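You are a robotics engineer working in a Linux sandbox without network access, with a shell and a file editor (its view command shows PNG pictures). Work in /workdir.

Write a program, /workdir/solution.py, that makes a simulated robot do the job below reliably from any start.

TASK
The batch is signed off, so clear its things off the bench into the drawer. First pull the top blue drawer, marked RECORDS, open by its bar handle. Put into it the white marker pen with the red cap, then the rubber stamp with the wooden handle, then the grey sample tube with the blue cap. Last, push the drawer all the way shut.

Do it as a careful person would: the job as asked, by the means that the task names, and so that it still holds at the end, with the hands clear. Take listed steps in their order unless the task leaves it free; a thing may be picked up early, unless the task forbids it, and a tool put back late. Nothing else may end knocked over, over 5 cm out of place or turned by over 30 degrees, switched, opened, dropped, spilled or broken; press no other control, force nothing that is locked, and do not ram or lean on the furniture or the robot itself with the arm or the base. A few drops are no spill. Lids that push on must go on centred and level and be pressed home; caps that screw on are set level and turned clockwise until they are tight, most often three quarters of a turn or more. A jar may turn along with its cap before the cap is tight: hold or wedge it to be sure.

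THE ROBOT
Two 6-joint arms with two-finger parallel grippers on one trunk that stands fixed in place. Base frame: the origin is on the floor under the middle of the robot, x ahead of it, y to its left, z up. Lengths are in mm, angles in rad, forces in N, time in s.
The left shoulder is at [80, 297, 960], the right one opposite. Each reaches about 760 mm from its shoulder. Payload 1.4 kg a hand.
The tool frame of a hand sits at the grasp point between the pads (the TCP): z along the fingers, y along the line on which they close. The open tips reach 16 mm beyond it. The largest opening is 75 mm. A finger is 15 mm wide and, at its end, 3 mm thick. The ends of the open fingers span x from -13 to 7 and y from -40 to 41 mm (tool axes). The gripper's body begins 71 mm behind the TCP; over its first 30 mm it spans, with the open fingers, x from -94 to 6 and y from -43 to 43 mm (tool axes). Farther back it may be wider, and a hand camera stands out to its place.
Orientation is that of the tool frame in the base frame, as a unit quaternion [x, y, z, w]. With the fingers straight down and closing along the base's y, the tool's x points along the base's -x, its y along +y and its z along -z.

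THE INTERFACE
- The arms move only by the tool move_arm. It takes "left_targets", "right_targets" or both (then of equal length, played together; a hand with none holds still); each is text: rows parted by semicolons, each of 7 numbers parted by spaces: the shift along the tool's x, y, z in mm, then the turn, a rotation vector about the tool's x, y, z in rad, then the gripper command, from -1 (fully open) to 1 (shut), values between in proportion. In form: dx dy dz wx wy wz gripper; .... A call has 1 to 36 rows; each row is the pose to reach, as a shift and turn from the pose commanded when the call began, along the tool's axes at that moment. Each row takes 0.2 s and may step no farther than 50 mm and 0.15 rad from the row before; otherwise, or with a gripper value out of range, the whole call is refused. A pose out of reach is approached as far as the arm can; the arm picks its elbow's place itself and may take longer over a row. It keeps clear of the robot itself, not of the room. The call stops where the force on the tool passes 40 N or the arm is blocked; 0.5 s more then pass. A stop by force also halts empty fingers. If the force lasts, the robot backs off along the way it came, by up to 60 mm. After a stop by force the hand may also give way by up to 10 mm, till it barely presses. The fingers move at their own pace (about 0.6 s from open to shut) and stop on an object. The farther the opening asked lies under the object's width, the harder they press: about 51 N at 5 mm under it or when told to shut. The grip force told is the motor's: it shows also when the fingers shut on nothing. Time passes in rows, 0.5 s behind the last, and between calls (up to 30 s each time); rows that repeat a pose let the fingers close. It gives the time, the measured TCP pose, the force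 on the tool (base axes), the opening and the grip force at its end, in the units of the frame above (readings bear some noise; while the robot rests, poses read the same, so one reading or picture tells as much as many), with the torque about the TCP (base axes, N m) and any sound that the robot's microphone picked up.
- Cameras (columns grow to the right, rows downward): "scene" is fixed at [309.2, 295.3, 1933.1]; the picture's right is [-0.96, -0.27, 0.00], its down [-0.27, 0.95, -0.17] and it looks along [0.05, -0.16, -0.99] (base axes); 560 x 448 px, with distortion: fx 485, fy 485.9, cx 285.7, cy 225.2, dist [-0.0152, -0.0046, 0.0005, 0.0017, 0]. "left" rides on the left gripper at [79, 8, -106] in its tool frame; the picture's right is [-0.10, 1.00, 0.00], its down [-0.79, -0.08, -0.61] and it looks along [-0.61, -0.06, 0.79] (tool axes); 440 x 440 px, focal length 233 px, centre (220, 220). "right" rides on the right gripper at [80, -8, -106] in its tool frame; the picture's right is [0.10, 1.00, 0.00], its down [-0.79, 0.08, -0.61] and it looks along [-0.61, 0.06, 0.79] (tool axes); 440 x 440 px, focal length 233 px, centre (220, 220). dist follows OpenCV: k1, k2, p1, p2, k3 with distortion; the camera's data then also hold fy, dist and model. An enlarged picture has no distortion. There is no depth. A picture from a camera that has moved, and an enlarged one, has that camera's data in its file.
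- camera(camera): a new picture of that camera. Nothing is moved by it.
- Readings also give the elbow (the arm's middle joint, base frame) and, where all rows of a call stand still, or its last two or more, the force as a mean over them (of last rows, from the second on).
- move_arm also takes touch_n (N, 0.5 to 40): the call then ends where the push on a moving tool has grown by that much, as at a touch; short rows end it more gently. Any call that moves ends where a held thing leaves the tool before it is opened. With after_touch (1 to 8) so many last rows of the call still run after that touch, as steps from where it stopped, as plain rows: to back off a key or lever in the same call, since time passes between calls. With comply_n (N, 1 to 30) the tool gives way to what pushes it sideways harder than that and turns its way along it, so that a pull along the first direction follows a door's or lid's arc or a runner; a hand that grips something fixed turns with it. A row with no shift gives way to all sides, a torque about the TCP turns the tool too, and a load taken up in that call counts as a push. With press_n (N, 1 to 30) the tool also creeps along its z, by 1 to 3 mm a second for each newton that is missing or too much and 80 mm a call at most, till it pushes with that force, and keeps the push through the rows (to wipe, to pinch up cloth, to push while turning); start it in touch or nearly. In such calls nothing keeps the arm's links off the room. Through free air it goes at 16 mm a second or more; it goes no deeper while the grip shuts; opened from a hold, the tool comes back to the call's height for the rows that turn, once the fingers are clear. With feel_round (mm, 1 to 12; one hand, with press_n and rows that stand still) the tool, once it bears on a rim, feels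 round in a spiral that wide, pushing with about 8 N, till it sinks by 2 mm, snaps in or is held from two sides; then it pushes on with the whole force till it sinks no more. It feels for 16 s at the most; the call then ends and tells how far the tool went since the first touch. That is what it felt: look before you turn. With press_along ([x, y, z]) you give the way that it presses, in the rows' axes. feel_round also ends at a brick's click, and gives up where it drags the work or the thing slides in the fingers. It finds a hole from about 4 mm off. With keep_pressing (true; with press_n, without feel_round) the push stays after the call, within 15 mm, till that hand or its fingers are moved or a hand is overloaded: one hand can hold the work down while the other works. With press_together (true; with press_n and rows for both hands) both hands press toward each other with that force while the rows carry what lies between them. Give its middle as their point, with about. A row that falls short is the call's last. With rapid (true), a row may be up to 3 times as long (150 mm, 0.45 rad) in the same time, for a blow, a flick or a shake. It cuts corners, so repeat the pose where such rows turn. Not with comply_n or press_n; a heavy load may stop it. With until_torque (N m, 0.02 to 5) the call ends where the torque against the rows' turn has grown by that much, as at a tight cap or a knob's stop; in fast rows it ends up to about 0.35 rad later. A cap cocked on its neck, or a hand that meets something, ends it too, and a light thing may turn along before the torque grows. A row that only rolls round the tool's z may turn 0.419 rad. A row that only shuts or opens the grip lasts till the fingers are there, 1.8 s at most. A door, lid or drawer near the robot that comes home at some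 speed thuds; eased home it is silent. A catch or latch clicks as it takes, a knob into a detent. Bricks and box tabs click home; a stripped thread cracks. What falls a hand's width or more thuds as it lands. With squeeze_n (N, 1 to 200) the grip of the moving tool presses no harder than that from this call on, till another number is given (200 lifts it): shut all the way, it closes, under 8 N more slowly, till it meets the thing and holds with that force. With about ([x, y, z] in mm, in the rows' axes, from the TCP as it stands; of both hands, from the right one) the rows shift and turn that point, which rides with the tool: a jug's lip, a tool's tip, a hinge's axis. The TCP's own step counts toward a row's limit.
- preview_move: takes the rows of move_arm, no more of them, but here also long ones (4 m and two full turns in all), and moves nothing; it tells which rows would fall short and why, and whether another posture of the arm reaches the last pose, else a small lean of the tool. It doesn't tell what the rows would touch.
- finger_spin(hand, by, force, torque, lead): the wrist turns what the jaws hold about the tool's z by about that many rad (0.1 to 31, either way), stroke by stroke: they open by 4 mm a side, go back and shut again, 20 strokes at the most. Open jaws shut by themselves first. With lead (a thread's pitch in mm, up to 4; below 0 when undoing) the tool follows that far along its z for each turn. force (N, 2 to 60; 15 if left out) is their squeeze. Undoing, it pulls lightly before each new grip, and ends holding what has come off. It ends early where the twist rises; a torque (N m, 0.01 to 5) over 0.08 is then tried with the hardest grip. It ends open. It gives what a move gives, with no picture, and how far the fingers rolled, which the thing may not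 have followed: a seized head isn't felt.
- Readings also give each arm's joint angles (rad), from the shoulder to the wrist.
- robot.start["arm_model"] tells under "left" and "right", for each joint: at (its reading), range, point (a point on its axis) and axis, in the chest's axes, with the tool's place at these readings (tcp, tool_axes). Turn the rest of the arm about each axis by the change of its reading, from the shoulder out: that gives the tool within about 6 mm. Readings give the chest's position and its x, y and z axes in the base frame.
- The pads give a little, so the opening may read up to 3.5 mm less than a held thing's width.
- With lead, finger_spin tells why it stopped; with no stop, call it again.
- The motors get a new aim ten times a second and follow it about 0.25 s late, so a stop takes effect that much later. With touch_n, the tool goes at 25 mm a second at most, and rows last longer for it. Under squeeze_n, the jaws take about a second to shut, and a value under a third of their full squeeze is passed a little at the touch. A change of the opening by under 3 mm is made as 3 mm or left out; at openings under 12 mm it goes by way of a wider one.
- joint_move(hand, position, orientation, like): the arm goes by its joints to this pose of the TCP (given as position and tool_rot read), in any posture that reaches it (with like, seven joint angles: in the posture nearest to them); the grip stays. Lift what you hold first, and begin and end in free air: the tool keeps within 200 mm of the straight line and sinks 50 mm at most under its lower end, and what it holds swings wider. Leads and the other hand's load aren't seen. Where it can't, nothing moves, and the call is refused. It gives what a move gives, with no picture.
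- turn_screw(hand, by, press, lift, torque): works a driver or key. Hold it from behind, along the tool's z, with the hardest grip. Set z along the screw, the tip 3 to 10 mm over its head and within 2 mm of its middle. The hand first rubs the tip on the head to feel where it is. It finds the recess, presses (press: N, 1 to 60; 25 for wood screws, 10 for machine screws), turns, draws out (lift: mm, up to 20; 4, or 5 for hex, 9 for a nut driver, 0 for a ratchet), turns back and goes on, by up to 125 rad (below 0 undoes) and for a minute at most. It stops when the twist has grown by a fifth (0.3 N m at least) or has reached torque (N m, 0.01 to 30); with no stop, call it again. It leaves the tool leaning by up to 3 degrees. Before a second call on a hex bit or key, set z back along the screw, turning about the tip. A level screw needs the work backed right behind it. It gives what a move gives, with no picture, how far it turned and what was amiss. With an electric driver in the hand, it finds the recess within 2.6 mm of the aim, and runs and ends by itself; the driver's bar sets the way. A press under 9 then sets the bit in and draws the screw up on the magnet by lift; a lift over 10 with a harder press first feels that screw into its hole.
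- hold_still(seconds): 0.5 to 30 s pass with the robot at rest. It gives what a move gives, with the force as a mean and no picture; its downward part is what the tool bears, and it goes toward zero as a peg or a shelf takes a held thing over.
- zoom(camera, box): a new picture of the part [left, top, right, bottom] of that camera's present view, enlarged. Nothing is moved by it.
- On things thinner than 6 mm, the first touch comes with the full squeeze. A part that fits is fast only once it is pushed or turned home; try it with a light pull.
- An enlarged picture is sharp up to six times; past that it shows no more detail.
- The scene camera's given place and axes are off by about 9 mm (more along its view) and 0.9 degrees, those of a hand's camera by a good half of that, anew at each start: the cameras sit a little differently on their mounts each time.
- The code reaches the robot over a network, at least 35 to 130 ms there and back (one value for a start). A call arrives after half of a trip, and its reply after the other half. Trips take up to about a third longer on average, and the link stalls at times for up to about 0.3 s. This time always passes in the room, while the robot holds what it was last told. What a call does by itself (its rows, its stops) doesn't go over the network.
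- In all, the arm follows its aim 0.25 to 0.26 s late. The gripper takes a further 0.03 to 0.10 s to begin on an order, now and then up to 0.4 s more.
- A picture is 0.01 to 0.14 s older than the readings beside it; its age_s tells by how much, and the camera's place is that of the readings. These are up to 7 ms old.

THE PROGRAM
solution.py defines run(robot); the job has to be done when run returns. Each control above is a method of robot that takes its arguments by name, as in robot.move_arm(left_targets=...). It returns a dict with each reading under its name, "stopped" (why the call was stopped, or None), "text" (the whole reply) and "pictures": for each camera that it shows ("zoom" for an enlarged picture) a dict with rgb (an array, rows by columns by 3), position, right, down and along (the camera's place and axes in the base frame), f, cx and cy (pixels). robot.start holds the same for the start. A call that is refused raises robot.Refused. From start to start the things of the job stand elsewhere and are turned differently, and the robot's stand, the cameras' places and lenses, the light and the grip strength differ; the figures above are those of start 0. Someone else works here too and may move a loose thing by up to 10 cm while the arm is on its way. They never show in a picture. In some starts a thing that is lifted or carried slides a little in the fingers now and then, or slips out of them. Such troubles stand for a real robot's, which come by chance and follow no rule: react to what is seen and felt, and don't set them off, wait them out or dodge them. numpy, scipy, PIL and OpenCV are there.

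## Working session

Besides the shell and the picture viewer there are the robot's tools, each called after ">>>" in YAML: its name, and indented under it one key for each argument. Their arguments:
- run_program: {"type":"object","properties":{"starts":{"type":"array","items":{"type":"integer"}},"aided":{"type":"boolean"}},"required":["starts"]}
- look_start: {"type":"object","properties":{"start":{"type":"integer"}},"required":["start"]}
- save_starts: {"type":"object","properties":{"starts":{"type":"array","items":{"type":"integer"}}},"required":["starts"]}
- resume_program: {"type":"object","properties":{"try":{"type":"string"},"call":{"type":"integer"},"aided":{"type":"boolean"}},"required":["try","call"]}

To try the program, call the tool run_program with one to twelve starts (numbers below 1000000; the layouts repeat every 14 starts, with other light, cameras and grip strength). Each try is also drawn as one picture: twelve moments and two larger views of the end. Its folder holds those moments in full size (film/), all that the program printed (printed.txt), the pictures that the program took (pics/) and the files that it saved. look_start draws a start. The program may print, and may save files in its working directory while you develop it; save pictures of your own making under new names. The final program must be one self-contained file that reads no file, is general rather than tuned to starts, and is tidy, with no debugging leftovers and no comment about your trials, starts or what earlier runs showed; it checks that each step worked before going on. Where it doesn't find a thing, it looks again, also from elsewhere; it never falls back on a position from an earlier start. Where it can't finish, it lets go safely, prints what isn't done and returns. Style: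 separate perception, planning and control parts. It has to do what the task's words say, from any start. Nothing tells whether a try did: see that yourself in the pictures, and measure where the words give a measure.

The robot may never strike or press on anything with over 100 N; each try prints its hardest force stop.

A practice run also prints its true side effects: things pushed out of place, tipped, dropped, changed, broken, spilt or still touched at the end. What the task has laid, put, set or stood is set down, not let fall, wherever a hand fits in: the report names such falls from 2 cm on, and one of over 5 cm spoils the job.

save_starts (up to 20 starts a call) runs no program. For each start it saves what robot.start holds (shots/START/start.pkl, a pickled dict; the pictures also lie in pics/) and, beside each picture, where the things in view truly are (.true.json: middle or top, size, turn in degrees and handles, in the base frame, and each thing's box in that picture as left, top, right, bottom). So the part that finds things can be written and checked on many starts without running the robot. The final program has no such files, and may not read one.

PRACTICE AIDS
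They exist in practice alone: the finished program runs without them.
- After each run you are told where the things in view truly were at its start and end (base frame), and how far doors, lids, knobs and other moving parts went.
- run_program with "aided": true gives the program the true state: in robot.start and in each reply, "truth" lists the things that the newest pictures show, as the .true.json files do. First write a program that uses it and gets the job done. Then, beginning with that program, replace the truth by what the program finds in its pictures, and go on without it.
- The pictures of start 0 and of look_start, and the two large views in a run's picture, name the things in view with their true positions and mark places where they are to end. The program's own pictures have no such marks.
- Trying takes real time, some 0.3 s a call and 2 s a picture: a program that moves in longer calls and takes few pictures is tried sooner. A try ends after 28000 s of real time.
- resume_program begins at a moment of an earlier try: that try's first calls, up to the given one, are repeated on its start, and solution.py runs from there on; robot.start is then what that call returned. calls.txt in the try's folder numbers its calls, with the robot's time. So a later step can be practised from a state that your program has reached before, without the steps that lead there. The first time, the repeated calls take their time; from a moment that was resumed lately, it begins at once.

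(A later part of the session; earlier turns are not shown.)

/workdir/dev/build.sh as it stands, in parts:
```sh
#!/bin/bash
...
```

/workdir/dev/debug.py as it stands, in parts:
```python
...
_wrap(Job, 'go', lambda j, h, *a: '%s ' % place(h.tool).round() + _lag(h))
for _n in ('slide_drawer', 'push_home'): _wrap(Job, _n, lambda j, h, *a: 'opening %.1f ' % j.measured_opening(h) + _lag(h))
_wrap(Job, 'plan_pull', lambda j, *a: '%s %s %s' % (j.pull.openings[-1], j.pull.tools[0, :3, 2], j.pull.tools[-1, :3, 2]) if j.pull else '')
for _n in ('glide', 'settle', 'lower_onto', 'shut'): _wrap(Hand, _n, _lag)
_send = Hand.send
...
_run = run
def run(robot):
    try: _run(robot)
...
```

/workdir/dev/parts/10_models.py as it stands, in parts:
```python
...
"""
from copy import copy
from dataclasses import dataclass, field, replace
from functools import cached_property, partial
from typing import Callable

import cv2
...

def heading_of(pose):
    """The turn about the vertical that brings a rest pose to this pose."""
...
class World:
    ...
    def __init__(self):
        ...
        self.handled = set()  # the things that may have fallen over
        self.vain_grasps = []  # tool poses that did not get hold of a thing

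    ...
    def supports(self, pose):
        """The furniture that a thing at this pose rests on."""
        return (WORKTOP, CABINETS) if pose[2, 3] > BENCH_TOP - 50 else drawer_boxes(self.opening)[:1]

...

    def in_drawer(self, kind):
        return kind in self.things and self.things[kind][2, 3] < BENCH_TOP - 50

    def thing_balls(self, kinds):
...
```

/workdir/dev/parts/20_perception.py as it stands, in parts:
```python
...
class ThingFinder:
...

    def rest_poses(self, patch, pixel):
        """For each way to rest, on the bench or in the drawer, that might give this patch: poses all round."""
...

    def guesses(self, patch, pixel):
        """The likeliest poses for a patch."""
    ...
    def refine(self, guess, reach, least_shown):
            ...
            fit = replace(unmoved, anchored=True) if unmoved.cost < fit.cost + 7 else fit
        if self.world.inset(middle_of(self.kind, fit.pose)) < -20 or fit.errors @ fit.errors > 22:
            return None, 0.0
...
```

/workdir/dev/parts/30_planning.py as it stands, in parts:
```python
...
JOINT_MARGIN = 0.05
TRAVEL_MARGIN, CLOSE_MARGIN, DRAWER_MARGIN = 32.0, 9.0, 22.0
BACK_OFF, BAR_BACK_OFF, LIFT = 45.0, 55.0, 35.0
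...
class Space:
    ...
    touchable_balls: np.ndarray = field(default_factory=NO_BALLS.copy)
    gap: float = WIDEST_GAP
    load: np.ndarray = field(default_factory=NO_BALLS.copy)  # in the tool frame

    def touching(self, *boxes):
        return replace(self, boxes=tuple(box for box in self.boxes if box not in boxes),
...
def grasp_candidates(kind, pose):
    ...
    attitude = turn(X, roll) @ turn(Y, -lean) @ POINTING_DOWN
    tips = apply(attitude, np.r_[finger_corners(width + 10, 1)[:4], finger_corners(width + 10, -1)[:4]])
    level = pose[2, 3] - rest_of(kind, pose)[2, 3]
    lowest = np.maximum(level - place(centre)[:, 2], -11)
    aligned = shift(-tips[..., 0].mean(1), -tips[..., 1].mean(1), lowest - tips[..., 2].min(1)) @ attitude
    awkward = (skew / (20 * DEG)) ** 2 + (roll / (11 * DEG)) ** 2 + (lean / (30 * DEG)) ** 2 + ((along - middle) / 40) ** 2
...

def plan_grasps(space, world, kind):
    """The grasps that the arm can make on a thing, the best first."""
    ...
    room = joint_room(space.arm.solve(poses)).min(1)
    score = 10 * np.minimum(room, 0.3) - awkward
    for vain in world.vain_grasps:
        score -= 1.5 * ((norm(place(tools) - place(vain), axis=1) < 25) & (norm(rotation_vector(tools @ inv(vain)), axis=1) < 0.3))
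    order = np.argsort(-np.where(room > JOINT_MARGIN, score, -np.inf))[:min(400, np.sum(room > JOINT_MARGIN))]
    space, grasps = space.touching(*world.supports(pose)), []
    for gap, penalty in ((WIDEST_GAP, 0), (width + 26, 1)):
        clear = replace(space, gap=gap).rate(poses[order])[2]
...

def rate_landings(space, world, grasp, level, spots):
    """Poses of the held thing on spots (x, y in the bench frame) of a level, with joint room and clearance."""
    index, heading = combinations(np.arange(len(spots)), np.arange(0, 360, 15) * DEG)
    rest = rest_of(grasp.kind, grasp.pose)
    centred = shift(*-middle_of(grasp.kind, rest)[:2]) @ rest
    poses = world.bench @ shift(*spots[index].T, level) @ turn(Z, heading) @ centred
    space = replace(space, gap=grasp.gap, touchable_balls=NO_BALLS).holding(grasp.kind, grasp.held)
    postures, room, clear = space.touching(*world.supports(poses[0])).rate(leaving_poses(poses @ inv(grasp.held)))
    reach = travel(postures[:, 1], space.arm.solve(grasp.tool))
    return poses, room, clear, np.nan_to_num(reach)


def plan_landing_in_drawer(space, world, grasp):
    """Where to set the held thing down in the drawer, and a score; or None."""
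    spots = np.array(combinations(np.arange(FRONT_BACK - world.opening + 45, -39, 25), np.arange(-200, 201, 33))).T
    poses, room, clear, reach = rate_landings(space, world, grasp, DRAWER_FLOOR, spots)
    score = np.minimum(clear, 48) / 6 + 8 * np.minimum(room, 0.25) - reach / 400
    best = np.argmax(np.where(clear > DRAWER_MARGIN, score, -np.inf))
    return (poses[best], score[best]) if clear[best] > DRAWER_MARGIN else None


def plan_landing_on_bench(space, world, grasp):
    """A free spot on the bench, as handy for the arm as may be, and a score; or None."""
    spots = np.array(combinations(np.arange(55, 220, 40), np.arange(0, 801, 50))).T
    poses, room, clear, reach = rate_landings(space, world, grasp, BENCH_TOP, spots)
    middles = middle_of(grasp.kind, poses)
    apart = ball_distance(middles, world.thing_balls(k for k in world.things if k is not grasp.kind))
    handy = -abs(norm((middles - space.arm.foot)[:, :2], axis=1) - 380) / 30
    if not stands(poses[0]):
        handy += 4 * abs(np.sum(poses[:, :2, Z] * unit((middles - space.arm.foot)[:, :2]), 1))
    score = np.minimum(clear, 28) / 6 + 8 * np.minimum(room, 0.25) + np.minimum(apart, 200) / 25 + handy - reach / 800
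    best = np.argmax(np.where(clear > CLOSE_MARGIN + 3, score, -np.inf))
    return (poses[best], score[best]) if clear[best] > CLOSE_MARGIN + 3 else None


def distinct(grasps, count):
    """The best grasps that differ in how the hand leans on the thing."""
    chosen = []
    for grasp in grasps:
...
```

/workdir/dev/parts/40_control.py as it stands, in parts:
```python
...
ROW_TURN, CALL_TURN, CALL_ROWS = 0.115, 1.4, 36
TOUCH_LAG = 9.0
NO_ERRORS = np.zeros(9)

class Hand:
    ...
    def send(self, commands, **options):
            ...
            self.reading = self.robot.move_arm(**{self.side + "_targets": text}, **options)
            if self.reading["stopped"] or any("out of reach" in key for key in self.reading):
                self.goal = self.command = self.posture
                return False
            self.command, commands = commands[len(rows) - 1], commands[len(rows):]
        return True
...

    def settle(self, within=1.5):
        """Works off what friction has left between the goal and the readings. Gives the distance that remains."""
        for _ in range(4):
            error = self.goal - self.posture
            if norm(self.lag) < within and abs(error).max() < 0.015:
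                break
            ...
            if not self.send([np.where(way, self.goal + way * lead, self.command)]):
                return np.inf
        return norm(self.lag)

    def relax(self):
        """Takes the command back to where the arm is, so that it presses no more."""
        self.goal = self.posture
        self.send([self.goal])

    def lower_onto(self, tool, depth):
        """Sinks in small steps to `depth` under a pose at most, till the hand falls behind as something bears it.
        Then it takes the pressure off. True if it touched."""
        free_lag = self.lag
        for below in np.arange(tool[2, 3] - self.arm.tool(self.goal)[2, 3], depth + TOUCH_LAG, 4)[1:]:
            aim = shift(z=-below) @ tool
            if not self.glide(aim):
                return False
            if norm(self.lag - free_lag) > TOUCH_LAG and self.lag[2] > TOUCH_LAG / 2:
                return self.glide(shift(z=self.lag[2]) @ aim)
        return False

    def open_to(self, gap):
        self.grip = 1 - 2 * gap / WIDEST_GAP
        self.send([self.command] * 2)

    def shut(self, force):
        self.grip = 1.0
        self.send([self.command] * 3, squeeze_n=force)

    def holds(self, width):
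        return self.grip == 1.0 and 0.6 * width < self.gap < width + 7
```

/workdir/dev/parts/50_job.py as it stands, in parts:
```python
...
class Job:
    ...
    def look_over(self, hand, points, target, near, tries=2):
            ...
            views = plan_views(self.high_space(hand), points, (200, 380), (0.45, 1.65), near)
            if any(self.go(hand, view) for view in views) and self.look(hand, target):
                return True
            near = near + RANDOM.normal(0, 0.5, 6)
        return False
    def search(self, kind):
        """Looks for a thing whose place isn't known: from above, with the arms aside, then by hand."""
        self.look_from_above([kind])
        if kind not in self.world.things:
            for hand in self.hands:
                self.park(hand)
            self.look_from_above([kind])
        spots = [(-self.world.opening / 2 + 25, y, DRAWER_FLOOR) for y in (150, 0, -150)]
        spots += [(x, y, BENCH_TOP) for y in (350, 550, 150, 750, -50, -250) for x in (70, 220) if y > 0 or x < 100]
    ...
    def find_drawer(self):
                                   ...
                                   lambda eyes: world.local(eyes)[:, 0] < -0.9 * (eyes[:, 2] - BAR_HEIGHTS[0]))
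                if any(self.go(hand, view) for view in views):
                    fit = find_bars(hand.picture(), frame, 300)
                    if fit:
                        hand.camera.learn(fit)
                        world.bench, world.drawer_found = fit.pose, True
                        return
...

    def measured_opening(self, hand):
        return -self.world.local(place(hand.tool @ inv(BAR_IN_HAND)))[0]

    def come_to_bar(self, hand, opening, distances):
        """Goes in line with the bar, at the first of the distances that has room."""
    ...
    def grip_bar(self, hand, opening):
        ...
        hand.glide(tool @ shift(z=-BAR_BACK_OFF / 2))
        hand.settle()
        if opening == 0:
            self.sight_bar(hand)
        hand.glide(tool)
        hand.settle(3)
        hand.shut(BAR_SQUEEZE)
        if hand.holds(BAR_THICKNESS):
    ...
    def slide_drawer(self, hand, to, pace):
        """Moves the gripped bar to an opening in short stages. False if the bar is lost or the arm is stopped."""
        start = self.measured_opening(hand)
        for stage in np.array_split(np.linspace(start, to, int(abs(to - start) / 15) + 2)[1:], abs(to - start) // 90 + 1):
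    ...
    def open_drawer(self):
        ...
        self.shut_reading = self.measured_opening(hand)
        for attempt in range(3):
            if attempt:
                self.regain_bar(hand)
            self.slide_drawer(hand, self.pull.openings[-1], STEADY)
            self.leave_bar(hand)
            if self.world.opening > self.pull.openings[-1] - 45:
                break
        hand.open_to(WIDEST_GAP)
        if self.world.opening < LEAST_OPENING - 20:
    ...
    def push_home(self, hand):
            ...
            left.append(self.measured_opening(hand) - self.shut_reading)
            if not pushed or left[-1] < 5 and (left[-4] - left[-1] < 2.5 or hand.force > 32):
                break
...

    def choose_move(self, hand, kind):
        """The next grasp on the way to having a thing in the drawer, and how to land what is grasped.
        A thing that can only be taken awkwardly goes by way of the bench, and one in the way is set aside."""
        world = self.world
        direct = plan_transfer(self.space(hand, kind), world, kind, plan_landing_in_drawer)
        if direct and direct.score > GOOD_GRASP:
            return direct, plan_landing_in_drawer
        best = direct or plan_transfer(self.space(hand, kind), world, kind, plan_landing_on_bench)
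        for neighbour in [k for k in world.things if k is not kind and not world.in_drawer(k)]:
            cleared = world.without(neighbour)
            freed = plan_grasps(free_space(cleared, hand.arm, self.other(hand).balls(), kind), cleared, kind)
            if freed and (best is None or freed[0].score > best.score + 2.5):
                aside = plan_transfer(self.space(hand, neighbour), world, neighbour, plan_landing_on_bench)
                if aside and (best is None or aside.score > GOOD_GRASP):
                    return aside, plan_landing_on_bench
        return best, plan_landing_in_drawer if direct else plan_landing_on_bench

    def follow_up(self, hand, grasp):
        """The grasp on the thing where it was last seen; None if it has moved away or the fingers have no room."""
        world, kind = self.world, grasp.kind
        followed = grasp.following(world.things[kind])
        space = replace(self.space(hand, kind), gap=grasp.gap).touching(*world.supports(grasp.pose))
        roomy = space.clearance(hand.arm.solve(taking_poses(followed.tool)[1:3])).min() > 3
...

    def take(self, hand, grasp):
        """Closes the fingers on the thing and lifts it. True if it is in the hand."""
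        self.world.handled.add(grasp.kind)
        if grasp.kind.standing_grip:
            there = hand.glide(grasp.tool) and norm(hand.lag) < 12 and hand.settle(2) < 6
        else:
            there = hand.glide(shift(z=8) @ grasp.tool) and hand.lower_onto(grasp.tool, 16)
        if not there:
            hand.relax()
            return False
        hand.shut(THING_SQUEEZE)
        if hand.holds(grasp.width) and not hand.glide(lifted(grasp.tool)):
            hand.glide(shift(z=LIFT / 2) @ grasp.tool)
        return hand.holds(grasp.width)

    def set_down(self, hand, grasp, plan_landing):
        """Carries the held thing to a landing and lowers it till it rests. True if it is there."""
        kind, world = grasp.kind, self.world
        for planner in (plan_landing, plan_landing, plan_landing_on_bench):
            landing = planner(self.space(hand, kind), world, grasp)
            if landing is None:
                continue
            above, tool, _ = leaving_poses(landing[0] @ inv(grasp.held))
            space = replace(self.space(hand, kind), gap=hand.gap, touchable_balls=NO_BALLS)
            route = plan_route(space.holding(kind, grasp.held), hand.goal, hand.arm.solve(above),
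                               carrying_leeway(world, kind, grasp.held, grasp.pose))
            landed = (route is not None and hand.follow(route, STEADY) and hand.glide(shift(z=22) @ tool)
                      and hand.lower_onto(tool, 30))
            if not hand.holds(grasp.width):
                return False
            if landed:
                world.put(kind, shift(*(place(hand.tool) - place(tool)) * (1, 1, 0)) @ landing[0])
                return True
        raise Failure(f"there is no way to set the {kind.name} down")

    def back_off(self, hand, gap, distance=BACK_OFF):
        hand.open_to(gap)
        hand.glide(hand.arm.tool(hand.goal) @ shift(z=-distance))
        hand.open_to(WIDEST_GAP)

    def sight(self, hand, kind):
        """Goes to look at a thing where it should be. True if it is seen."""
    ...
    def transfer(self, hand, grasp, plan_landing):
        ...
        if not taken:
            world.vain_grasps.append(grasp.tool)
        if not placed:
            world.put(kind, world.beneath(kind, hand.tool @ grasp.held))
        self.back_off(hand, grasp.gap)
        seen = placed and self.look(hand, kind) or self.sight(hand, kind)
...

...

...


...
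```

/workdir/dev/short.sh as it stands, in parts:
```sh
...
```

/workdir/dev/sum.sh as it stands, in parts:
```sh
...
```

```bash
cd /workdir; cat > dev/ed.py <<'EOF'
M, P, L, C, J = ('/workdir/dev/parts/%s.py' % n for n in ('10_models', '20_perception', '30_planning', '40_control', '50_job'))
D = '/workdir/dev/debug.py'
def sub(path, old, new, count=1):
    s = open(path).read()
    assert s.count(old) == count, (path, old, s.count(old))
    open(path, 'w').write(s.replace(old, new))
def between(path, start, end, new):
    s = open(path).read(); a = s.index(start); b = s.index(end, a + 1) if end else len(s)
    open(path, 'w').write(s[:a] + new + s[b:])
EOF
python3 - <<'EOF'
exec(open('/workdir/dev/ed.py').read())
sub(M, "from copy import copy\n", "from contextlib import suppress\nfrom copy import copy\n")
sub(M, "self.vain_grasps = []  # tool poses that did not get hold of a thing", "self.vain_tools = []  # the poses in which a thing could not be taken or set down")
sub(M, '''    def in_drawer(self, kind):
        return kind in self.things and self.things[kind][2, 3] < BENCH_TOP - 50
''', '''    def open_to_view(self, point, eye):
        """Whether a point in the drawer can be seen past the edge of the worktop."""
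        point, eye = self.local(np.array([point, eye]))
        return eye[Z] < BENCH_TOP or point[X] + (eye - point)[X] * (BENCH_TOP - point[Z]) / (eye - point)[Z] < 20

    def in_drawer(self, kind):
        return kind in self.things and not on_bench(self.things[kind])
''')
sub(M, "if pose[2, 3] > BENCH_TOP - 50 else", "if on_bench(pose) else")
sub(M, '''def heading_of(pose):''', '''def on_bench(pose):
    return pose[Z, 3] > BENCH_TOP - 50


def heading_of(pose):''')

between(P, "    def rest_poses(self, patch, pixel):", "    def guesses(", '''    def may_rest(self, pose, slack):
        """Whether the thing could be seen resting at a pose, with so much doubt about the edges."""
        world, middle = self.world, middle_of(self.kind, pose)
        if on_bench(pose):
            return world.bench_inset(middle) > -slack
        return (self.kind in world.handled and world.drawer_inset(middle) > -slack
                and world.open_to_view(middle - slack / 2 * world.bench[:3, X], place(self.picture.pose)))

    def rest_poses(self, patch, pixel):
        """For each way to rest, on the bench or in the drawer, that might give this patch: poses all round."""
        picture, result = self.picture, []
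        coloured = np.concatenate(self.kind.parts[:1] if self.kind is MARKER else self.kind.parts)
        for level, rest in product((BENCH_TOP, DRAWER_FLOOR), self.kind.rests[:None if self.kind in self.world.handled else 1]):
            middle = apply(rest, (coloured.min(0) + coloured.max(0))[None] / 2)[0]
            spot = picture.on_level(pixel, level + middle[Z])
            poses = shift(*spot[:2], level) @ turn(Z, np.arange(24) * 15 * DEG) @ shift(*-middle[:2]) @ rest
            area = picture.fill(self.outlines(self.to_camera @ poses[0])).sum()
            possible = any(self.may_rest(pose, 50 if picture.doubts else 20) for pose in poses[::6])
            if possible and 0.25 < patch.sum() / max(area, 1) < 2.5:
                result.append(poses)
        return result

''')
sub(M, "from typing import Callable\n", "from itertools import product\nfrom typing import Callable\n")
sub(P, "if self.world.inset(middle_of(self.kind, fit.pose)) < -20 or fit.errors", "if not self.may_rest(fit.pose, 20) or fit.errors")

# planning
sub(L, "TRAVEL_MARGIN, CLOSE_MARGIN, DRAWER_MARGIN = 32.0, 9.0, 22.0", "TRAVEL_MARGIN, CLOSE_MARGIN, LANDING_MARGIN = 32.0, 9.0, 12.0")
sub(L, '''    gap: float
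    width: float
    score: float
''', '''    gap: float        # of the fingers on their way in
    width: float
    score: float

    @property
    def loose_gap(self):
        return self.width + 22
''')
sub(L, '''    tips = apply(attitude, np.r_[finger_corners(width + 10, 1)[:4], finger_corners(width + 10, -1)[:4]])
    level = pose[2, 3] - rest_of(kind, pose)[2, 3]
    lowest = np.maximum(level - place(centre)[:, 2], -11)
''', '''    tips = apply(attitude, np.r_[finger_corners(width, 1)[:4], finger_corners(width, -1)[:4]])
    lowest = pose[Z, 3] - rest_of(kind, pose)[Z, 3] - place(centre)[:, Z]
''')
sub(L, '''    score = 10 * np.minimum(room, 0.3) - awkward
    for vain in world.vain_grasps:
        score -= 1.5 * ((norm(place(tools) - place(vain), axis=1) < 25) & (norm(rotation_vector(tools @ inv(vain)), axis=1) < 0.3))
''', '''    score = 10 * np.minimum(room, 0.3) - awkward - 1.5 * times_tried(world, tools)
''')
sub(L, '''def plan_grasps(space, world, kind):''', '''def times_tried(world, tools):
    return sum((norm(place(tools) - place(vain), axis=1) < 25) & (norm(tools[:, :3, :3] - vain[:3, :3], axis=(1, 2)) < 0.4)
               for vain in world.vain_tools)


def plan_grasps(space, world, kind):''')
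sub(L, "for gap, penalty in ((WIDEST_GAP, 0), (width + 26, 1)):", "for gap, penalty in ((width + 42, 0), (width + 26, 1)):")
between(L, "def rate_landings(", "def distinct(", '''def rate_landings(space, world, grasp, level, spots):
    """Poses of the held thing on spots (x, y in the bench frame) of a level, and their scores."""
    index, heading = combinations(np.arange(len(spots)), np.arange(0, 360, 15) * DEG)
    rest = rest_of(grasp.kind, grasp.pose)
    centred = shift(*-middle_of(grasp.kind, rest)[:2]) @ rest
    poses = world.bench @ shift(*spots[index].T, level) @ turn(Z, heading) @ centred
    tools = poses @ inv(grasp.held)
    space = replace(space, gap=grasp.loose_gap, touchable_balls=NO_BALLS).holding(grasp.kind, grasp.held)
    postures, room, clear = space.touching(*world.supports(poses[0])).rate(leaving_poses(tools))
    way = np.nan_to_num(travel(postures[:, 1], space.arm.solve(grasp.tool)))
    score = (np.interp(clear, (LANDING_MARGIN, 24, 48), (-2, 4, 8)) + 8 * np.minimum(room, 0.25) - way / 400
             - 4 * times_tried(world, tools))
    return poses[clear > LANDING_MARGIN], score[clear > LANDING_MARGIN]


def plan_landing_in_drawer(space, world, grasp):
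    """Where to set the held thing down in the drawer, and a score; or None."""
    spots = np.array(combinations(np.arange(-45, FRONT_BACK - world.opening + 44, -20), np.arange(-200, 201, 33))).T
    poses, score = rate_landings(space, world, grasp, DRAWER_FLOOR, spots)
    return (poses[np.argmax(score)], score.max()) if len(poses) else None


def plan_landing_on_bench(space, world, grasp):
    """A free spot on the bench, as handy for the arm as may be, and a score; or None."""
    spots = np.array(combinations(np.arange(55, 220, 40), np.arange(0, 801, 50))).T
    poses, score = rate_landings(space, world, grasp, BENCH_TOP, spots)
    if not len(poses):
        return None
    middles = middle_of(grasp.kind, poses)
    outward = (middles - space.arm.foot)[:, :2]
    apart = ball_distance(middles, world.thing_balls(k for k in world.things if k is not grasp.kind))
    score += np.minimum(apart, 200) / 25 - abs(norm(outward, axis=1) - 380) / 30
    if not stands(grasp.pose):
        score += 4 * abs(np.sum(poses[:, :2, Z] * unit(outward), 1))
    return poses[np.argmax(score)], score.max()


''')

# control
sub(C, "TOUCH_LAG = 9.0\n", "LIGHT_PUSH = 3.0\n")
sub(C, '''            if self.reading["stopped"] or any("out of reach" in key for key in self.reading):
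                self.goal = self.command = self.posture
                return False
''', '''            if self.reading["stopped"]:
                self.goal = self.command = self.posture
                return False
            if any("out of reach" in key for key in self.reading):
                self.relax()
                return False
''')
between(C, "    def relax(self):", "    def shut(", '''    def relax(self):
        """Takes the command back to where the arm is, so that it presses no more."""
        self.goal = self.command = self.posture
        position, orientation, joints = (self.reading[f"{self.side}_{name}"] for name in ("position", "tool_rot", "joint angles"))
        with suppress(self.robot.Refused):
            self.reading = self.robot.joint_move(hand=self.side, position=position, orientation=orientation, like=joints)

    def touch_down(self, depth):
        """Sinks till something bears the hand, by about `depth` at most. True if it touched.
        A light push stays on, so the arm must relax before it moves on."""
        heights = [self.tool[Z, 3]]
        while heights[0] - heights[-1] < depth:
            if not self.send([self.command] * 10, press_n=LIGHT_PUSH, press_along=(-self.tool[Z, :3]).tolist()):
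                break
            heights.append(self.tool[Z, 3])
            if heights[-2] - heights[-1] < 5:
                return True
        return False

    def open_to(self, gap):
        grip = max(1 - 2 * gap / WIDEST_GAP, -1.0)
        if grip != self.grip:
            self.grip = grip
            self.send([self.command] * 2)

''')
sub(C, '''        """Works off what friction has left between the goal and the readings. Gives the distance that remains."""''', '''        """Works off what friction has left between the goal and the readings."""''')
sub(C, '''                return np.inf
        return norm(self.lag)
''', '''                break
''')
sub(C, "def settle(self, within=1.5):", "def settle(self, within=3):")
sub(C, "abs(error).max() < 0.015", "abs(error).max() < 0.025")

# job
sub(J, '''            if any(self.go(hand, view) for view in views) and self.look(hand, target):
                return True
''', '''            if any(self.go(hand, view) for view in views):
                hand.open_to(WIDEST_GAP)
                if self.look(hand, target):
                    return True
''')
sub(J, "        hand.settle(3)\n", "        hand.settle()\n")
between(J, "    def measured_opening(", "    def come_to_bar(", '''    def opening_at(self, tool):
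        return -self.world.local(place(tool @ inv(BAR_IN_HAND)))[X]

''')
s = open(J).read().replace("self.measured_opening(hand)", "self.opening_at(hand.tool)"); open(J, 'w').write(s)
sub(J, "        start = self.opening_at(hand.tool)\n", "        start = self.opening_at(hand.arm.tool(hand.goal))\n")
sub(J, '''        for attempt in range(3):
            if attempt:
                self.regain_bar(hand)
            self.slide_drawer(hand, self.pull.openings[-1], STEADY)
            self.leave_bar(hand)
            if self.world.opening > self.pull.openings[-1] - 45:
                break
''', '''        far = self.pull.openings[-1]
        for attempt in range(3):
            if attempt:
                self.regain_bar(hand)
            if self.slide_drawer(hand, far, STEADY):
                self.slide_drawer(hand, 2 * far - self.world.opening, SLOW)  # makes up for the arm's give
            self.leave_bar(hand)
            if self.world.opening > far - 45:
                break
''')
sub(J, "hand.force > 32", "hand.force > 25")
between(J, "    def choose_move(", "    def follow_up(", '''    def choose_move(self, hand, kind):
        """The next grasp on the way to having a thing in the drawer, and how to land what is grasped.
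        A thing in the way is set aside, and one that cannot go straight into the drawer goes by way of the bench."""
        def best_score(world):
            grasps = plan_grasps(free_space(world, hand.arm, self.other(hand).balls(), kind), world, kind)
            return grasps[0].score if grasps else -np.inf

        world, space = self.world, self.space(hand, kind)
        direct = plan_transfer(space, world, kind, plan_landing_in_drawer)
        if direct and direct.score > GOOD_GRASP:
            return direct, plan_landing_in_drawer
        as_it_is = best_score(world)
        for neighbour in [k for k in world.things if k is not kind and not world.in_drawer(k)]:
            if best_score(world.without(neighbour)) > as_it_is + 2.5:
                aside = plan_transfer(self.space(hand, neighbour), world, neighbour, plan_landing_on_bench)
                if aside and aside.score > min(as_it_is, GOOD_GRASP):
                    return aside, plan_landing_on_bench
        if direct and direct.score > as_it_is - 4:
            return direct, plan_landing_in_drawer
        return plan_transfer(space, world, kind, plan_landing_on_bench), plan_landing_on_bench

''')
between(J, "    def take(self", "    def sight(self", '''    def take(self, hand, grasp):
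        """Closes the fingers on the thing and lifts it. True if it is in the hand."""
        self.world.handled.add(grasp.kind)
        if stands(grasp.pose):
            there = hand.glide(grasp.tool)
            hand.settle(4)
        else:
            there = hand.glide(shift(z=12) @ grasp.tool) and hand.touch_down(35)
        if there and norm(place(hand.tool) - place(grasp.tool)) < 13:
            hand.shut(THING_SQUEEZE)
        hand.relax()
        if hand.holds(grasp.width) and not hand.glide(lifted(grasp.tool)):
            hand.glide(shift(z=LIFT / 2) @ grasp.tool)
        return hand.holds(grasp.width)

    def set_down(self, hand, grasp, plan_landing):
        """Carries the held thing to a landing and lowers it till it rests. True if it is there.
        If it stops too high, another place is tried; if it does so again, it has slid down in the fingers."""
        kind, world, height_allowed = grasp.kind, self.world, 14
        for planner in (plan_landing, plan_landing, plan_landing, plan_landing_on_bench):
            landing = planner(self.space(hand, kind), world, grasp)
            if landing is None:
                continue
            above, tool, _ = leaving_poses(landing[0] @ inv(grasp.held))
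            space = replace(self.space(hand, kind), gap=hand.gap, touchable_balls=NO_BALLS)
            route = plan_route(space.holding(kind, grasp.held), hand.goal, hand.arm.solve(above),
                               carrying_leeway(world, kind, grasp.held, grasp.pose))
            rests = (route is not None and hand.follow(route, STEADY) and hand.glide(shift(z=20) @ tool)
                     and hand.touch_down(50))
            hand.relax()
            off = place(hand.tool) - place(tool)
            if not hand.holds(grasp.width):
                return False
            if rests and off[Z] < height_allowed:
                world.put(kind, shift(*off[:2]) @ landing[0])
                return True
            world.vain_tools.append(tool)
            if rests:
                height_allowed = off[Z] + 8
                hand.glide(above)
        raise Failure(f"there is no way to set the {kind.name} down")

    def back_off(self, hand, gap, distance=BACK_OFF):
        hand.open_to(gap)
        hand.glide(hand.arm.tool(hand.goal) @ shift(z=-distance))

''')
sub(J, "world.vain_grasps.append(grasp.tool)", "world.vain_tools.append(grasp.tool)")
sub(J, "world.vain_grasps.append(planned.tool)", "world.vain_tools.append(planned.tool)")
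sub(J, "        self.back_off(hand, grasp.gap)\n", "        self.back_off(hand, grasp.loose_gap if taken else grasp.gap)\n")
between(J, "    def stow(self", "def run(robot)", '''    def stow(self, kind):
        for _ in range(14):
            self.look_from_above([k for k in KINDS if not self.world.in_drawer(k)])
            if kind not in self.world.things:
                self.search(kind)
            self.move_once(kind)
            if self.world.in_drawer(kind):
                return
        raise Failure(f"the {kind.name} cannot be brought into the drawer")

    def let_go(self):
        """Frees both hands: what is held is first lowered till it rests."""
        for hand in self.hands:
            if hand.grip == 1.0:
                if hand.gap > 3:
                    hand.touch_down(300)
                hand.relax()
                self.back_off(hand, BAR_GAP + 10)


''')
sub(J, '''        self.look_from_above([kind])
        if kind not in self.world.things:
            for hand in self.hands:
                self.park(hand)
            self.look_from_above([kind])
''', '''        for hand in self.hands:
            self.park(hand)
        self.look_from_above([kind])
''')
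sub(D, "j.measured_opening(h)", "j.opening_at(h.tool)")
sub(D, "for _n in ('glide', 'settle', 'lower_onto', 'shut'): _wrap(Hand, _n, _lag)", """for _n in ('glide', 'settle', 'shut'): _wrap(Hand, _n, _lag)
_wrap(Hand, 'touch_down', lambda h, *a: 'at %s ' % place(h.tool).round() + _lag(h))
_relax = Hand.relax
def _relax2(self):
    r = self.reading; _relax(self)
    if self.reading is r or norm(self.lag) > 4: _log(' ' * _D[0] + 'STOP relax', self.reading is r, self.lag)
Hand.relax = _relax2""")
sub('/workdir/dev/sum.sh', "lower_onto", "touch_down")
EOF
dev/build.sh && python3 dev/tp.py 9 10 11 && sed -i "s/r\['what'\]=='bars':/r['what']=='front': continue\n        if r['what']=='bars':/" dev/reg.py && python3 dev/reg.py 016 | tail -20
```

```text
1927 solution.py
L 9 things 3 ['left 260 18.8 y5 (19, 0, 1) (68, 0, 1)', 'right 260 18.8 y-5 (19, 0, -1) (68, 0, -1)'] 0.6s
    marker pen 361 tilt 36 gap 59 gs 6.1 land [-105. -134.  686.] ls 5.6 route 4 views 3 0.7 0.1 0.0s
    rubber stamp 36 tilt 63 gap 72 gs 2.7 land [-65. -68. 702.] ls 3.1 route 5 views 3 0.4 0.2 0.0s
    sample tube 162 tilt 42 gap 74.5 gs 7.8 land [-105.   31.  726.] ls 7.9 route 3 views 3 0.3 0.3 0.0s
L 10 things 3 ['left 340 26.4 y5 (19, 0, 1) (19, 0, 1)', None] 0.6s
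    marker pen 5 tilt 24 gap 59 gs -0.1 land [-185.   -2.  686.] ls 7.9 route 4 views 3 0.3 0.1 0.0s
    rubber stamp 776 tilt 28 gap 72 gs 8.3 land [-105.  -35.  702.] ls 8.9 route 4 views 3 0.4 0.1 0.0s
    sample tube 252 tilt 28 gap 74.5 gs 8.3 land [-125.  163.  726.] ls 8.0 route 4 views 3 0.4 0.2 0.0s
L 11 things 3 ['left 340 26.4 y5 (19, 0, 1) (19, 0, 1)', None] 0.6s
    marker pen 52 tilt 37 gap 59 gs 0.4 land [-105. -101.  686.] ls 6.6 route 3 views 3 0.4 0.4 0.0s
    rubber stamp 46 tilt 56 gap 72 gs 3.7 land [-205.  -35.  702.] ls 6.3 route 4 views 3 0.5 0.1 0.0s
    sample tube 156 tilt 42 gap 74.5 gs 7.8 land [-105.   31.  726.] ls 9.1 route 3 views 3 0.2 0.1 0.0s
016_start23:14:marker FALSE [682.25 494.82 858.8 ] [603.09 510.61 858.8 ] vis1.05 c7 e1
016_start23:17:marker FALSE [679.49 495.29 858.8 ] [603.09 510.61 858.8 ] vis1.06 c4 e2
016_start23:18:marker FALSE [682.33 496.82 858.8 ] [603.09 510.61 858.8 ] vis1.03 c6 e1
016_start23:19:marker FALSE [682.89 495.62 858.8 ] [603.09 510.61 858.8 ] vis1.02 c9 e1
016_start27:13:marker miss vis1.05
016_start27:14:marker FALSE [168.29 664.43 858.8 ] [206.74 752.42 858.8 ] vis1.05 c7 e0
016_start27:17:marker FALSE [167.66 664.25 858.8 ] [206.74 752.42 858.8 ] vis1.11 c4 e1
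016_start27:18:marker FALSE [168.28 664.42 858.8 ] [206.74 752.42 858.8 ] vis0.95 c3 e1
016_start27:19:marker FALSE [168.26 664.62 858.8 ] [206.74 752.42 858.8 ] vis0.95 c3 e0
016_start37:31:tube miss vis0.94
016_start37:38:tube miss vis0.96
016_start37:45:stamp miss vis1.04
016_start38:17:marker miss vis1.03
016_start38:21:marker miss vis1.06
{'hit': 312, 'miss': 6, 'false': 8, 'part': 149} 48s
overlap,cost,e pct 1 10 50 90 99
 [[ 0.91  0.95  0.99  1.    1.  ]
 [ 1.08  1.53  3.56 10.91 14.8 ]
 [ 0.    0.    0.25  1.54  3.45]]
```

```bash
cd /workdir; python3 - <<'EOF'
exec(open('/workdir/dev/ed.py').read())
sub(L, "((width + 42, 0), (width + 26, 1))", "((min(width + 45, WIDEST_GAP), 0), (width + 26, 1))")
EOF
dev/build.sh
```

```text
1927 solution.py
```

>>> run_program:
  starts: [23,25,37,39]

```text
start 23: the program ran to its end; ended at 243 s after 136 calls; force stops 0; side effects: none; picture: runs/019_start23/film.png
truly, at the start (base frame, mm): top right drawer middle [771.0, -5.0, 702.0], slid to 0.0 (shut 0.0, open 400.0); marker pen middle [626.0, 497.0, 859.0], turned -106.0 degrees; rubber stamp middle [754.0, 189.0, 889.0], turned 177.0 degrees; short tool tube middle [646.0, 373.0, 897.0], turned 157.0 degrees; clamp switch middle [723.0, -285.0, 950.0], turned to 0.0 degrees (shut 0.0, open 60.0); time dial middle [723.0, -195.0, 950.0], turned to 0.0 degrees (shut 0.0, open 120.0); park key middle [726.0, -290.0, 1050.0], slid to -0.0 (shut 0.0, open 4.0); reference key middle [726.0, -225.0, 1050.0], slid to -0.0 (shut 0.0, open 4.0); main switch middle [724.0, -105.0, 950.0], turned to 90.0 degrees (shut 0.0, open 90.0); tube cap middle [646.0, 373.0, 940.0], turned 157.0 degrees; emergency stop middle [703.0, -330.0, 1130.0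], slid to -0.0 (shut 0.0, open 8.0); stop key middle [726.0, -160.0, 1050.0], slid to -0.0 (shut 0.0, open 4.0); start key middle [726.0, -95.0, 1050.0], slid to -0.0 (shut 0.0, open 4.0)
truly, at the end (base frame, mm): top right drawer middle [771.0, -5.0, 702.0], slid to -0.0 (shut 0.0, open 400.0); rubber stamp middle [731.0, -18.0, 716.0], turned 91.0 degrees; short tool tube middle [700.0, 81.0, 724.0], turned 156.0 degrees; emergency stop middle [703.0, -330.0, 1130.0], slid to -0.0 (shut 0.0, open 8.0); park key middle [726.0, -290.0, 1050.0], slid to -0.0 (shut 0.0, open 4.0); clamp switch middle [723.0, -285.0, 950.0], turned to 0.0 degrees (shut 0.0, open 60.0); reference key middle [726.0, -225.0, 1050.0], slid to -0.0 (shut 0.0, open 4.0); time dial middle [723.0, -195.0, 950.0], turned to 0.0 degrees (shut 0.0, open 120.0); stop key middle [726.0, -160.0, 1050.0], slid to -0.0 (shut 0.0, open 4.0)
truly, parts that move: top right drawer slides from 0 (shut) to 400 (open) mm: 0 at the start, 0 to 239.5 on the way, -0 at the end; clamp switch turns from 0 (shut) to 60 (open) degrees: 0 at the start, 0 to 0 on the way, 0 at the end; time dial turns from 0 (shut) to 120 (open) degrees: 0 at the start, 0 to 0 on the way, 0 at the end; park key slides from 0 (shut) to 4 (open) mm: -0 at the start, -0 to -0 on the way, -0 at the end; reference key slides from 0 (shut) to 4 (open) mm: -0 at the start, -0 to -0 on the way, -0 at the end; main switch turns from 0 (shut) to 90 (open) degrees: 90 at the start, 90 to 90 on the way, 90 at the end; emergency stop slides from 0 (shut) to 8 (open) mm: -0 at the start, -0 to -0 on the way, -0 at the end; stop key slides from 0 (shut) to 4 (open) mm: -0 at the start, -0 to -0 on the way, -0 at the end
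The marker pen, the rubber stamp and the sample tube are in the drawer, and it is shut.

start 25: the program ran to its end; ended at 230 s after 134 calls; force stops 0; side effects: none; picture: runs/019_start25/film.png
truly, at the start (base frame, mm): top right drawer middle [832.0, 471.0, 702.0], slid to 0.0 (shut 0.0, open 400.0); marker pen middle [416.0, 834.0, 859.0], turned -52.0 degrees; rubber stamp middle [655.0, 621.0, 889.0], turned 17.0 degrees; short tool tube middle [602.0, 542.0, 897.0], turned -67.0 degrees; tube cap middle [602.0, 542.0, 940.0], turned -67.0 degrees
truly, at the end (base frame, mm): top right drawer middle [832.0, 471.0, 702.0], slid to -0.0 (shut 0.0, open 400.0); marker pen middle [891.0, 419.0, 687.0], turned 145.0 degrees; rubber stamp middle [864.0, 331.0, 716.0], turned -67.0 degrees; short tool tube middle [783.0, 451.0, 724.0], turned -161.0 degrees
truly, parts that move: top right drawer slides from 0 (shut) to 400 (open) mm: 0 at the start, 0 to 338.6 on the way, -0 at the end; start key slides from 0 (shut) to 4 (open) mm: -0 at the start, -0 to -0 on the way, -0 at the end; main switch turns from 0 (shut) to 90 (open) degrees: 90 at the start, 90 to 90 on the way, 90 at the end; stop key slides from 0 (shut) to 4 (open) mm: -0 at the start, -0 to -0 on the way, -0 at the end; time dial turns from 0 (shut) to 120 (open) degrees: 0 at the start, 0 to 0 on the way, 0 at the end; reference key slides from 0 (shut) to 4 (open) mm: -0 at the start, -0 to -0 on the way, -0 at the end; clamp switch turns from 0 (shut) to 60 (open) degrees: 0 at the start, 0 to 0 on the way, 0 at the end; second right drawer slides from 0 (shut) to 400 (open) mm: 0 at the start, 0 to 0 on the way, 0 at the end
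The marker pen, the rubber stamp and the sample tube are in the drawer, and it is shut.

start 37: the program ran to its end; ended at 233 s after 133 calls; force stops 0; side effects: none; picture: runs/019_start37/film.png
truly, at the start (base frame, mm): top right drawer middle [771.0, -5.0, 702.0], slid to 0.0 (shut 0.0, open 400.0); marker pen middle [626.0, 497.0, 859.0], turned -106.0 degrees; rubber stamp middle [754.0, 189.0, 889.0], turned 177.0 degrees; short tool tube middle [646.0, 373.0, 897.0], turned 157.0 degrees; clamp switch middle [723.0, -285.0, 950.0], turned to 0.0 degrees (shut 0.0, open 60.0); time dial middle [723.0, -195.0, 950.0], turned to 0.0 degrees (shut 0.0, open 120.0); park key middle [726.0, -290.0, 1050.0], slid to -0.0 (shut 0.0, open 4.0); reference key middle [726.0, -225.0, 1050.0], slid to -0.0 (shut 0.0, open 4.0); main switch middle [724.0, -105.0, 950.0], turned to 90.0 degrees (shut 0.0, open 90.0); tube cap middle [646.0, 373.0, 940.0], turned 157.0 degrees; emergency stop middle [703.0, -330.0, 1130.0], slid to -0.0 (shut 0.0, open 8.0); stop key middle [726.0, -160.0, 1050.0], slid to -0.0 (shut 0.0, open 4.0); start key middle [726.0, -95.0, 1050.0], slid to -0.0 (shut 0.0, open 4.0)
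truly, at the end (base frame, mm): top right drawer middle [771.0, -5.0, 702.0], slid to -0.0 (shut 0.0, open 400.0); short tool tube middle [747.0, 145.0, 724.0], turned -146.0 degrees
truly, parts that move: top right drawer slides from 0 (shut) to 400 (open) mm: 0 at the start, 0 to 278.8 on the way, -0 at the end; clamp switch turns from 0 (shut) to 60 (open) degrees: 0 at the start, 0 to 0 on the way, 0 at the end; time dial turns from 0 (shut) to 120 (open) degrees: 0 at the start, 0 to 0 on the way, 0 at the end; park key slides from 0 (shut) to 4 (open) mm: -0 at the start, -0 to -0 on the way, -0 at the end; reference key slides from 0 (shut) to 4 (open) mm: -0 at the start, -0 to -0 on the way, -0 at the end; main switch turns from 0 (shut) to 90 (open) degrees: 90 at the start, 90 to 90 on the way, 90 at the end; emergency stop slides from 0 (shut) to 8 (open) mm: -0 at the start, -0 to -0 on the way, -0 at the end; stop key slides from 0 (shut) to 4 (open) mm: -0 at the start, -0 to -0 on the way, -0 at the end
The marker pen, the rubber stamp and the sample tube are in the drawer, and it is shut.

start 39: the program ran to its end; ended at 233 s after 136 calls; force stops 0; side effects: none; picture: runs/019_start39/film.png
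truly, at the start (base frame, mm): top right drawer middle [832.0, 471.0, 702.0], slid to 0.0 (shut 0.0, open 400.0); marker pen middle [416.0, 834.0, 859.0], turned -52.0 degrees; rubber stamp middle [655.0, 621.0, 889.0], turned 17.0 degrees; short tool tube middle [602.0, 542.0, 897.0], turned -67.0 degrees; tube cap middle [602.0, 542.0, 940.0], turned -67.0 degrees
truly, at the end (base frame, mm): top right drawer middle [832.0, 471.0, 702.0], slid to -0.0 (shut 0.0, open 400.0); marker pen middle [957.0, 437.0, 687.0], turned 165.0 degrees; rubber stamp middle [847.0, 455.0, 716.0], turned -65.0 degrees; short tool tube middle [905.0, 339.0, 724.0], turned -114.0 degrees
truly, parts that move: top right drawer slides from 0 (shut) to 400 (open) mm: 0 at the start, 0 to 337.4 on the way, -0 at the end; start key slides from 0 (shut) to 4 (open) mm: -0 at the start, -0 to -0 on the way, -0 at the end; main switch turns from 0 (shut) to 90 (open) degrees: 90 at the start, 90 to 90 on the way, 90 at the end; stop key slides from 0 (shut) to 4 (open) mm: -0 at the start, -0 to -0 on the way, -0 at the end; time dial turns from 0 (shut) to 120 (open) degrees: 0 at the start, 0 to 0 on the way, 0 at the end; second right drawer slides from 0 (shut) to 400 (open) mm: 0 at the start, 0 to 0 on the way, 0 at the end; clamp switch turns from 0 (shut) to 60 (open) degrees: 0 at the start, 0 to 0 on the way, 0 at the end; reference key slides from 0 (shut) to 4 (open) mm: -0 at the start, -0 to -0 on the way, -0 at the end
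The marker pen, the rubber stamp and the sample tube are in the drawer, and it is shut.
```

```bash
cd /workdir; cat > dev/brief.py <<'EOF'
"""one or two lines per run: take / set-down heights, sightings in the drawer, anomalies"""
import re,sys,glob,os
import numpy as np
for d in sorted(sum((glob.glob('/workdir/runs/%s*'%a) for a in sys.argv[1:]),[])):
    if not os.path.exists(d+'/log.txt'): continue
    L=open(d+'/log.txt').read().split('\n'); out=[]; v=lambda s:np.array(s.split(),float)
    ctx=None
    for i,l in enumerate(L):
        t=l.strip()
        if t.startswith('take('): ctx='take'; m=re.search(r'G\((\w)\w+ (\w)\w+ s(\S+) gap\d+ tilt(\d+)\)\)->(\w+)',t); out.append('| %s s%s t%s%s'%({'mp':'M','rs':'S','st':'T'}[m[1]+m[2]],m[3],m[4],'' if m[5]=='True' else ' TAKE-'+m[5]))
        elif t.startswith('set_down('): ctx='set'; m=re.search(r'(in_drawer|on_bench)\)->(\w+)',t); out.append(('' if m[1]=='in_drawer' else 'BENCH')+('' if m[2]=='True' else ' SET-'+m[2]))
        elif t.startswith('touch_down('):
            m=re.search(r'->(\w+) at \[([^\]]*)\] lag\[([^\]]*)\]',t); lag=v(m[3]); out.append('%s%+.0f%s'%('d' if ctx=='take' else 'L',lag[2]+(12 if ctx=='take' else 20),'' if m[1]=='True' else '!NOTOUCH'))
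        elif t.startswith('shut(25'): out.append('g'+re.search(r'gap(\S+)',t)[1])
        elif t.startswith('#') and ctx=='set' and re.search(r' (6[6-9]\d|7\d\d)\.\]',t): out.append('seen'+('-LYING' if 'LYING' in t else '')); ctx=None
        elif t.startswith('push_home'): out.append('| home '+re.search(r'->(\w+) opening (\S+)',t).expand(r'\1 \2'))
        elif t.startswith('STOP'): out.append('<'+re.sub(r'stopped in row \d+ \(\w+ hand\): ','',t[5:])[:28]+'>')
        elif t.startswith('SOUND'): out.append('<'+t[15:-2]+'>')
        elif re.match(r'(line_up|sight|go|grip_bar|slide_drawer|sight_bar|come_to_bar)\(.*->(False|None|EXC)',t): out.append('<no %s>'%t.split('(')[0])
        elif t.startswith('search('): out.append('<search>')
        elif t.startswith('choose_move') and '->(None' in t: out.append('<nomove>')
        elif 'front end' in t: out.append('fe'+t.split()[-1])
        elif 'Traceback' in t: out.append('TRACEBACK')
        elif t.startswith('#') and ' NEW' in t: out.append('<new>')
    print(os.path.basename(d)[4:].replace('start',''),'L%d'%(int(d.split('start')[1])%14),' '.join(filter(None,out))[:900], '' if 'are in the drawer' in open(d+'/printed.txt').read() else 'FAILED')
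EOF
python3 dev/brief.py 019
```

```text
23 L9 fe22.0 | M s6.0 t35 d+2 g15.8 L+5 seen | S s5.9 t56 g29.2 L-8 seen | T s8.1 t35 g31.2 L+1 seen | home True -11.0 
25 L11 fe-30.0 | M s-1.9 t37 d+10 g16.7 L+2 seen | S s3.5 t56 g29.9 L-1 seen | T s7.8 t42 g31.3 L+2 seen | home True -0.6 <thud> 
37 L9 fe24.0 | M s6.5 t36 d+6 g15.7 L+6 seen | S s4.9 t56 g30.2 L+3 seen | T s8.1 t35 g30.8 L+2 seen | home True -12.7 <thud> 
39 L11 fe22.0 | M s-0.8 t37 d+8 g16.9 L+2 seen | S s3.7 t56 g29.9 L-2 seen | T s7.8 t42 g31.0 L-2 seen | home True -0.4 
```

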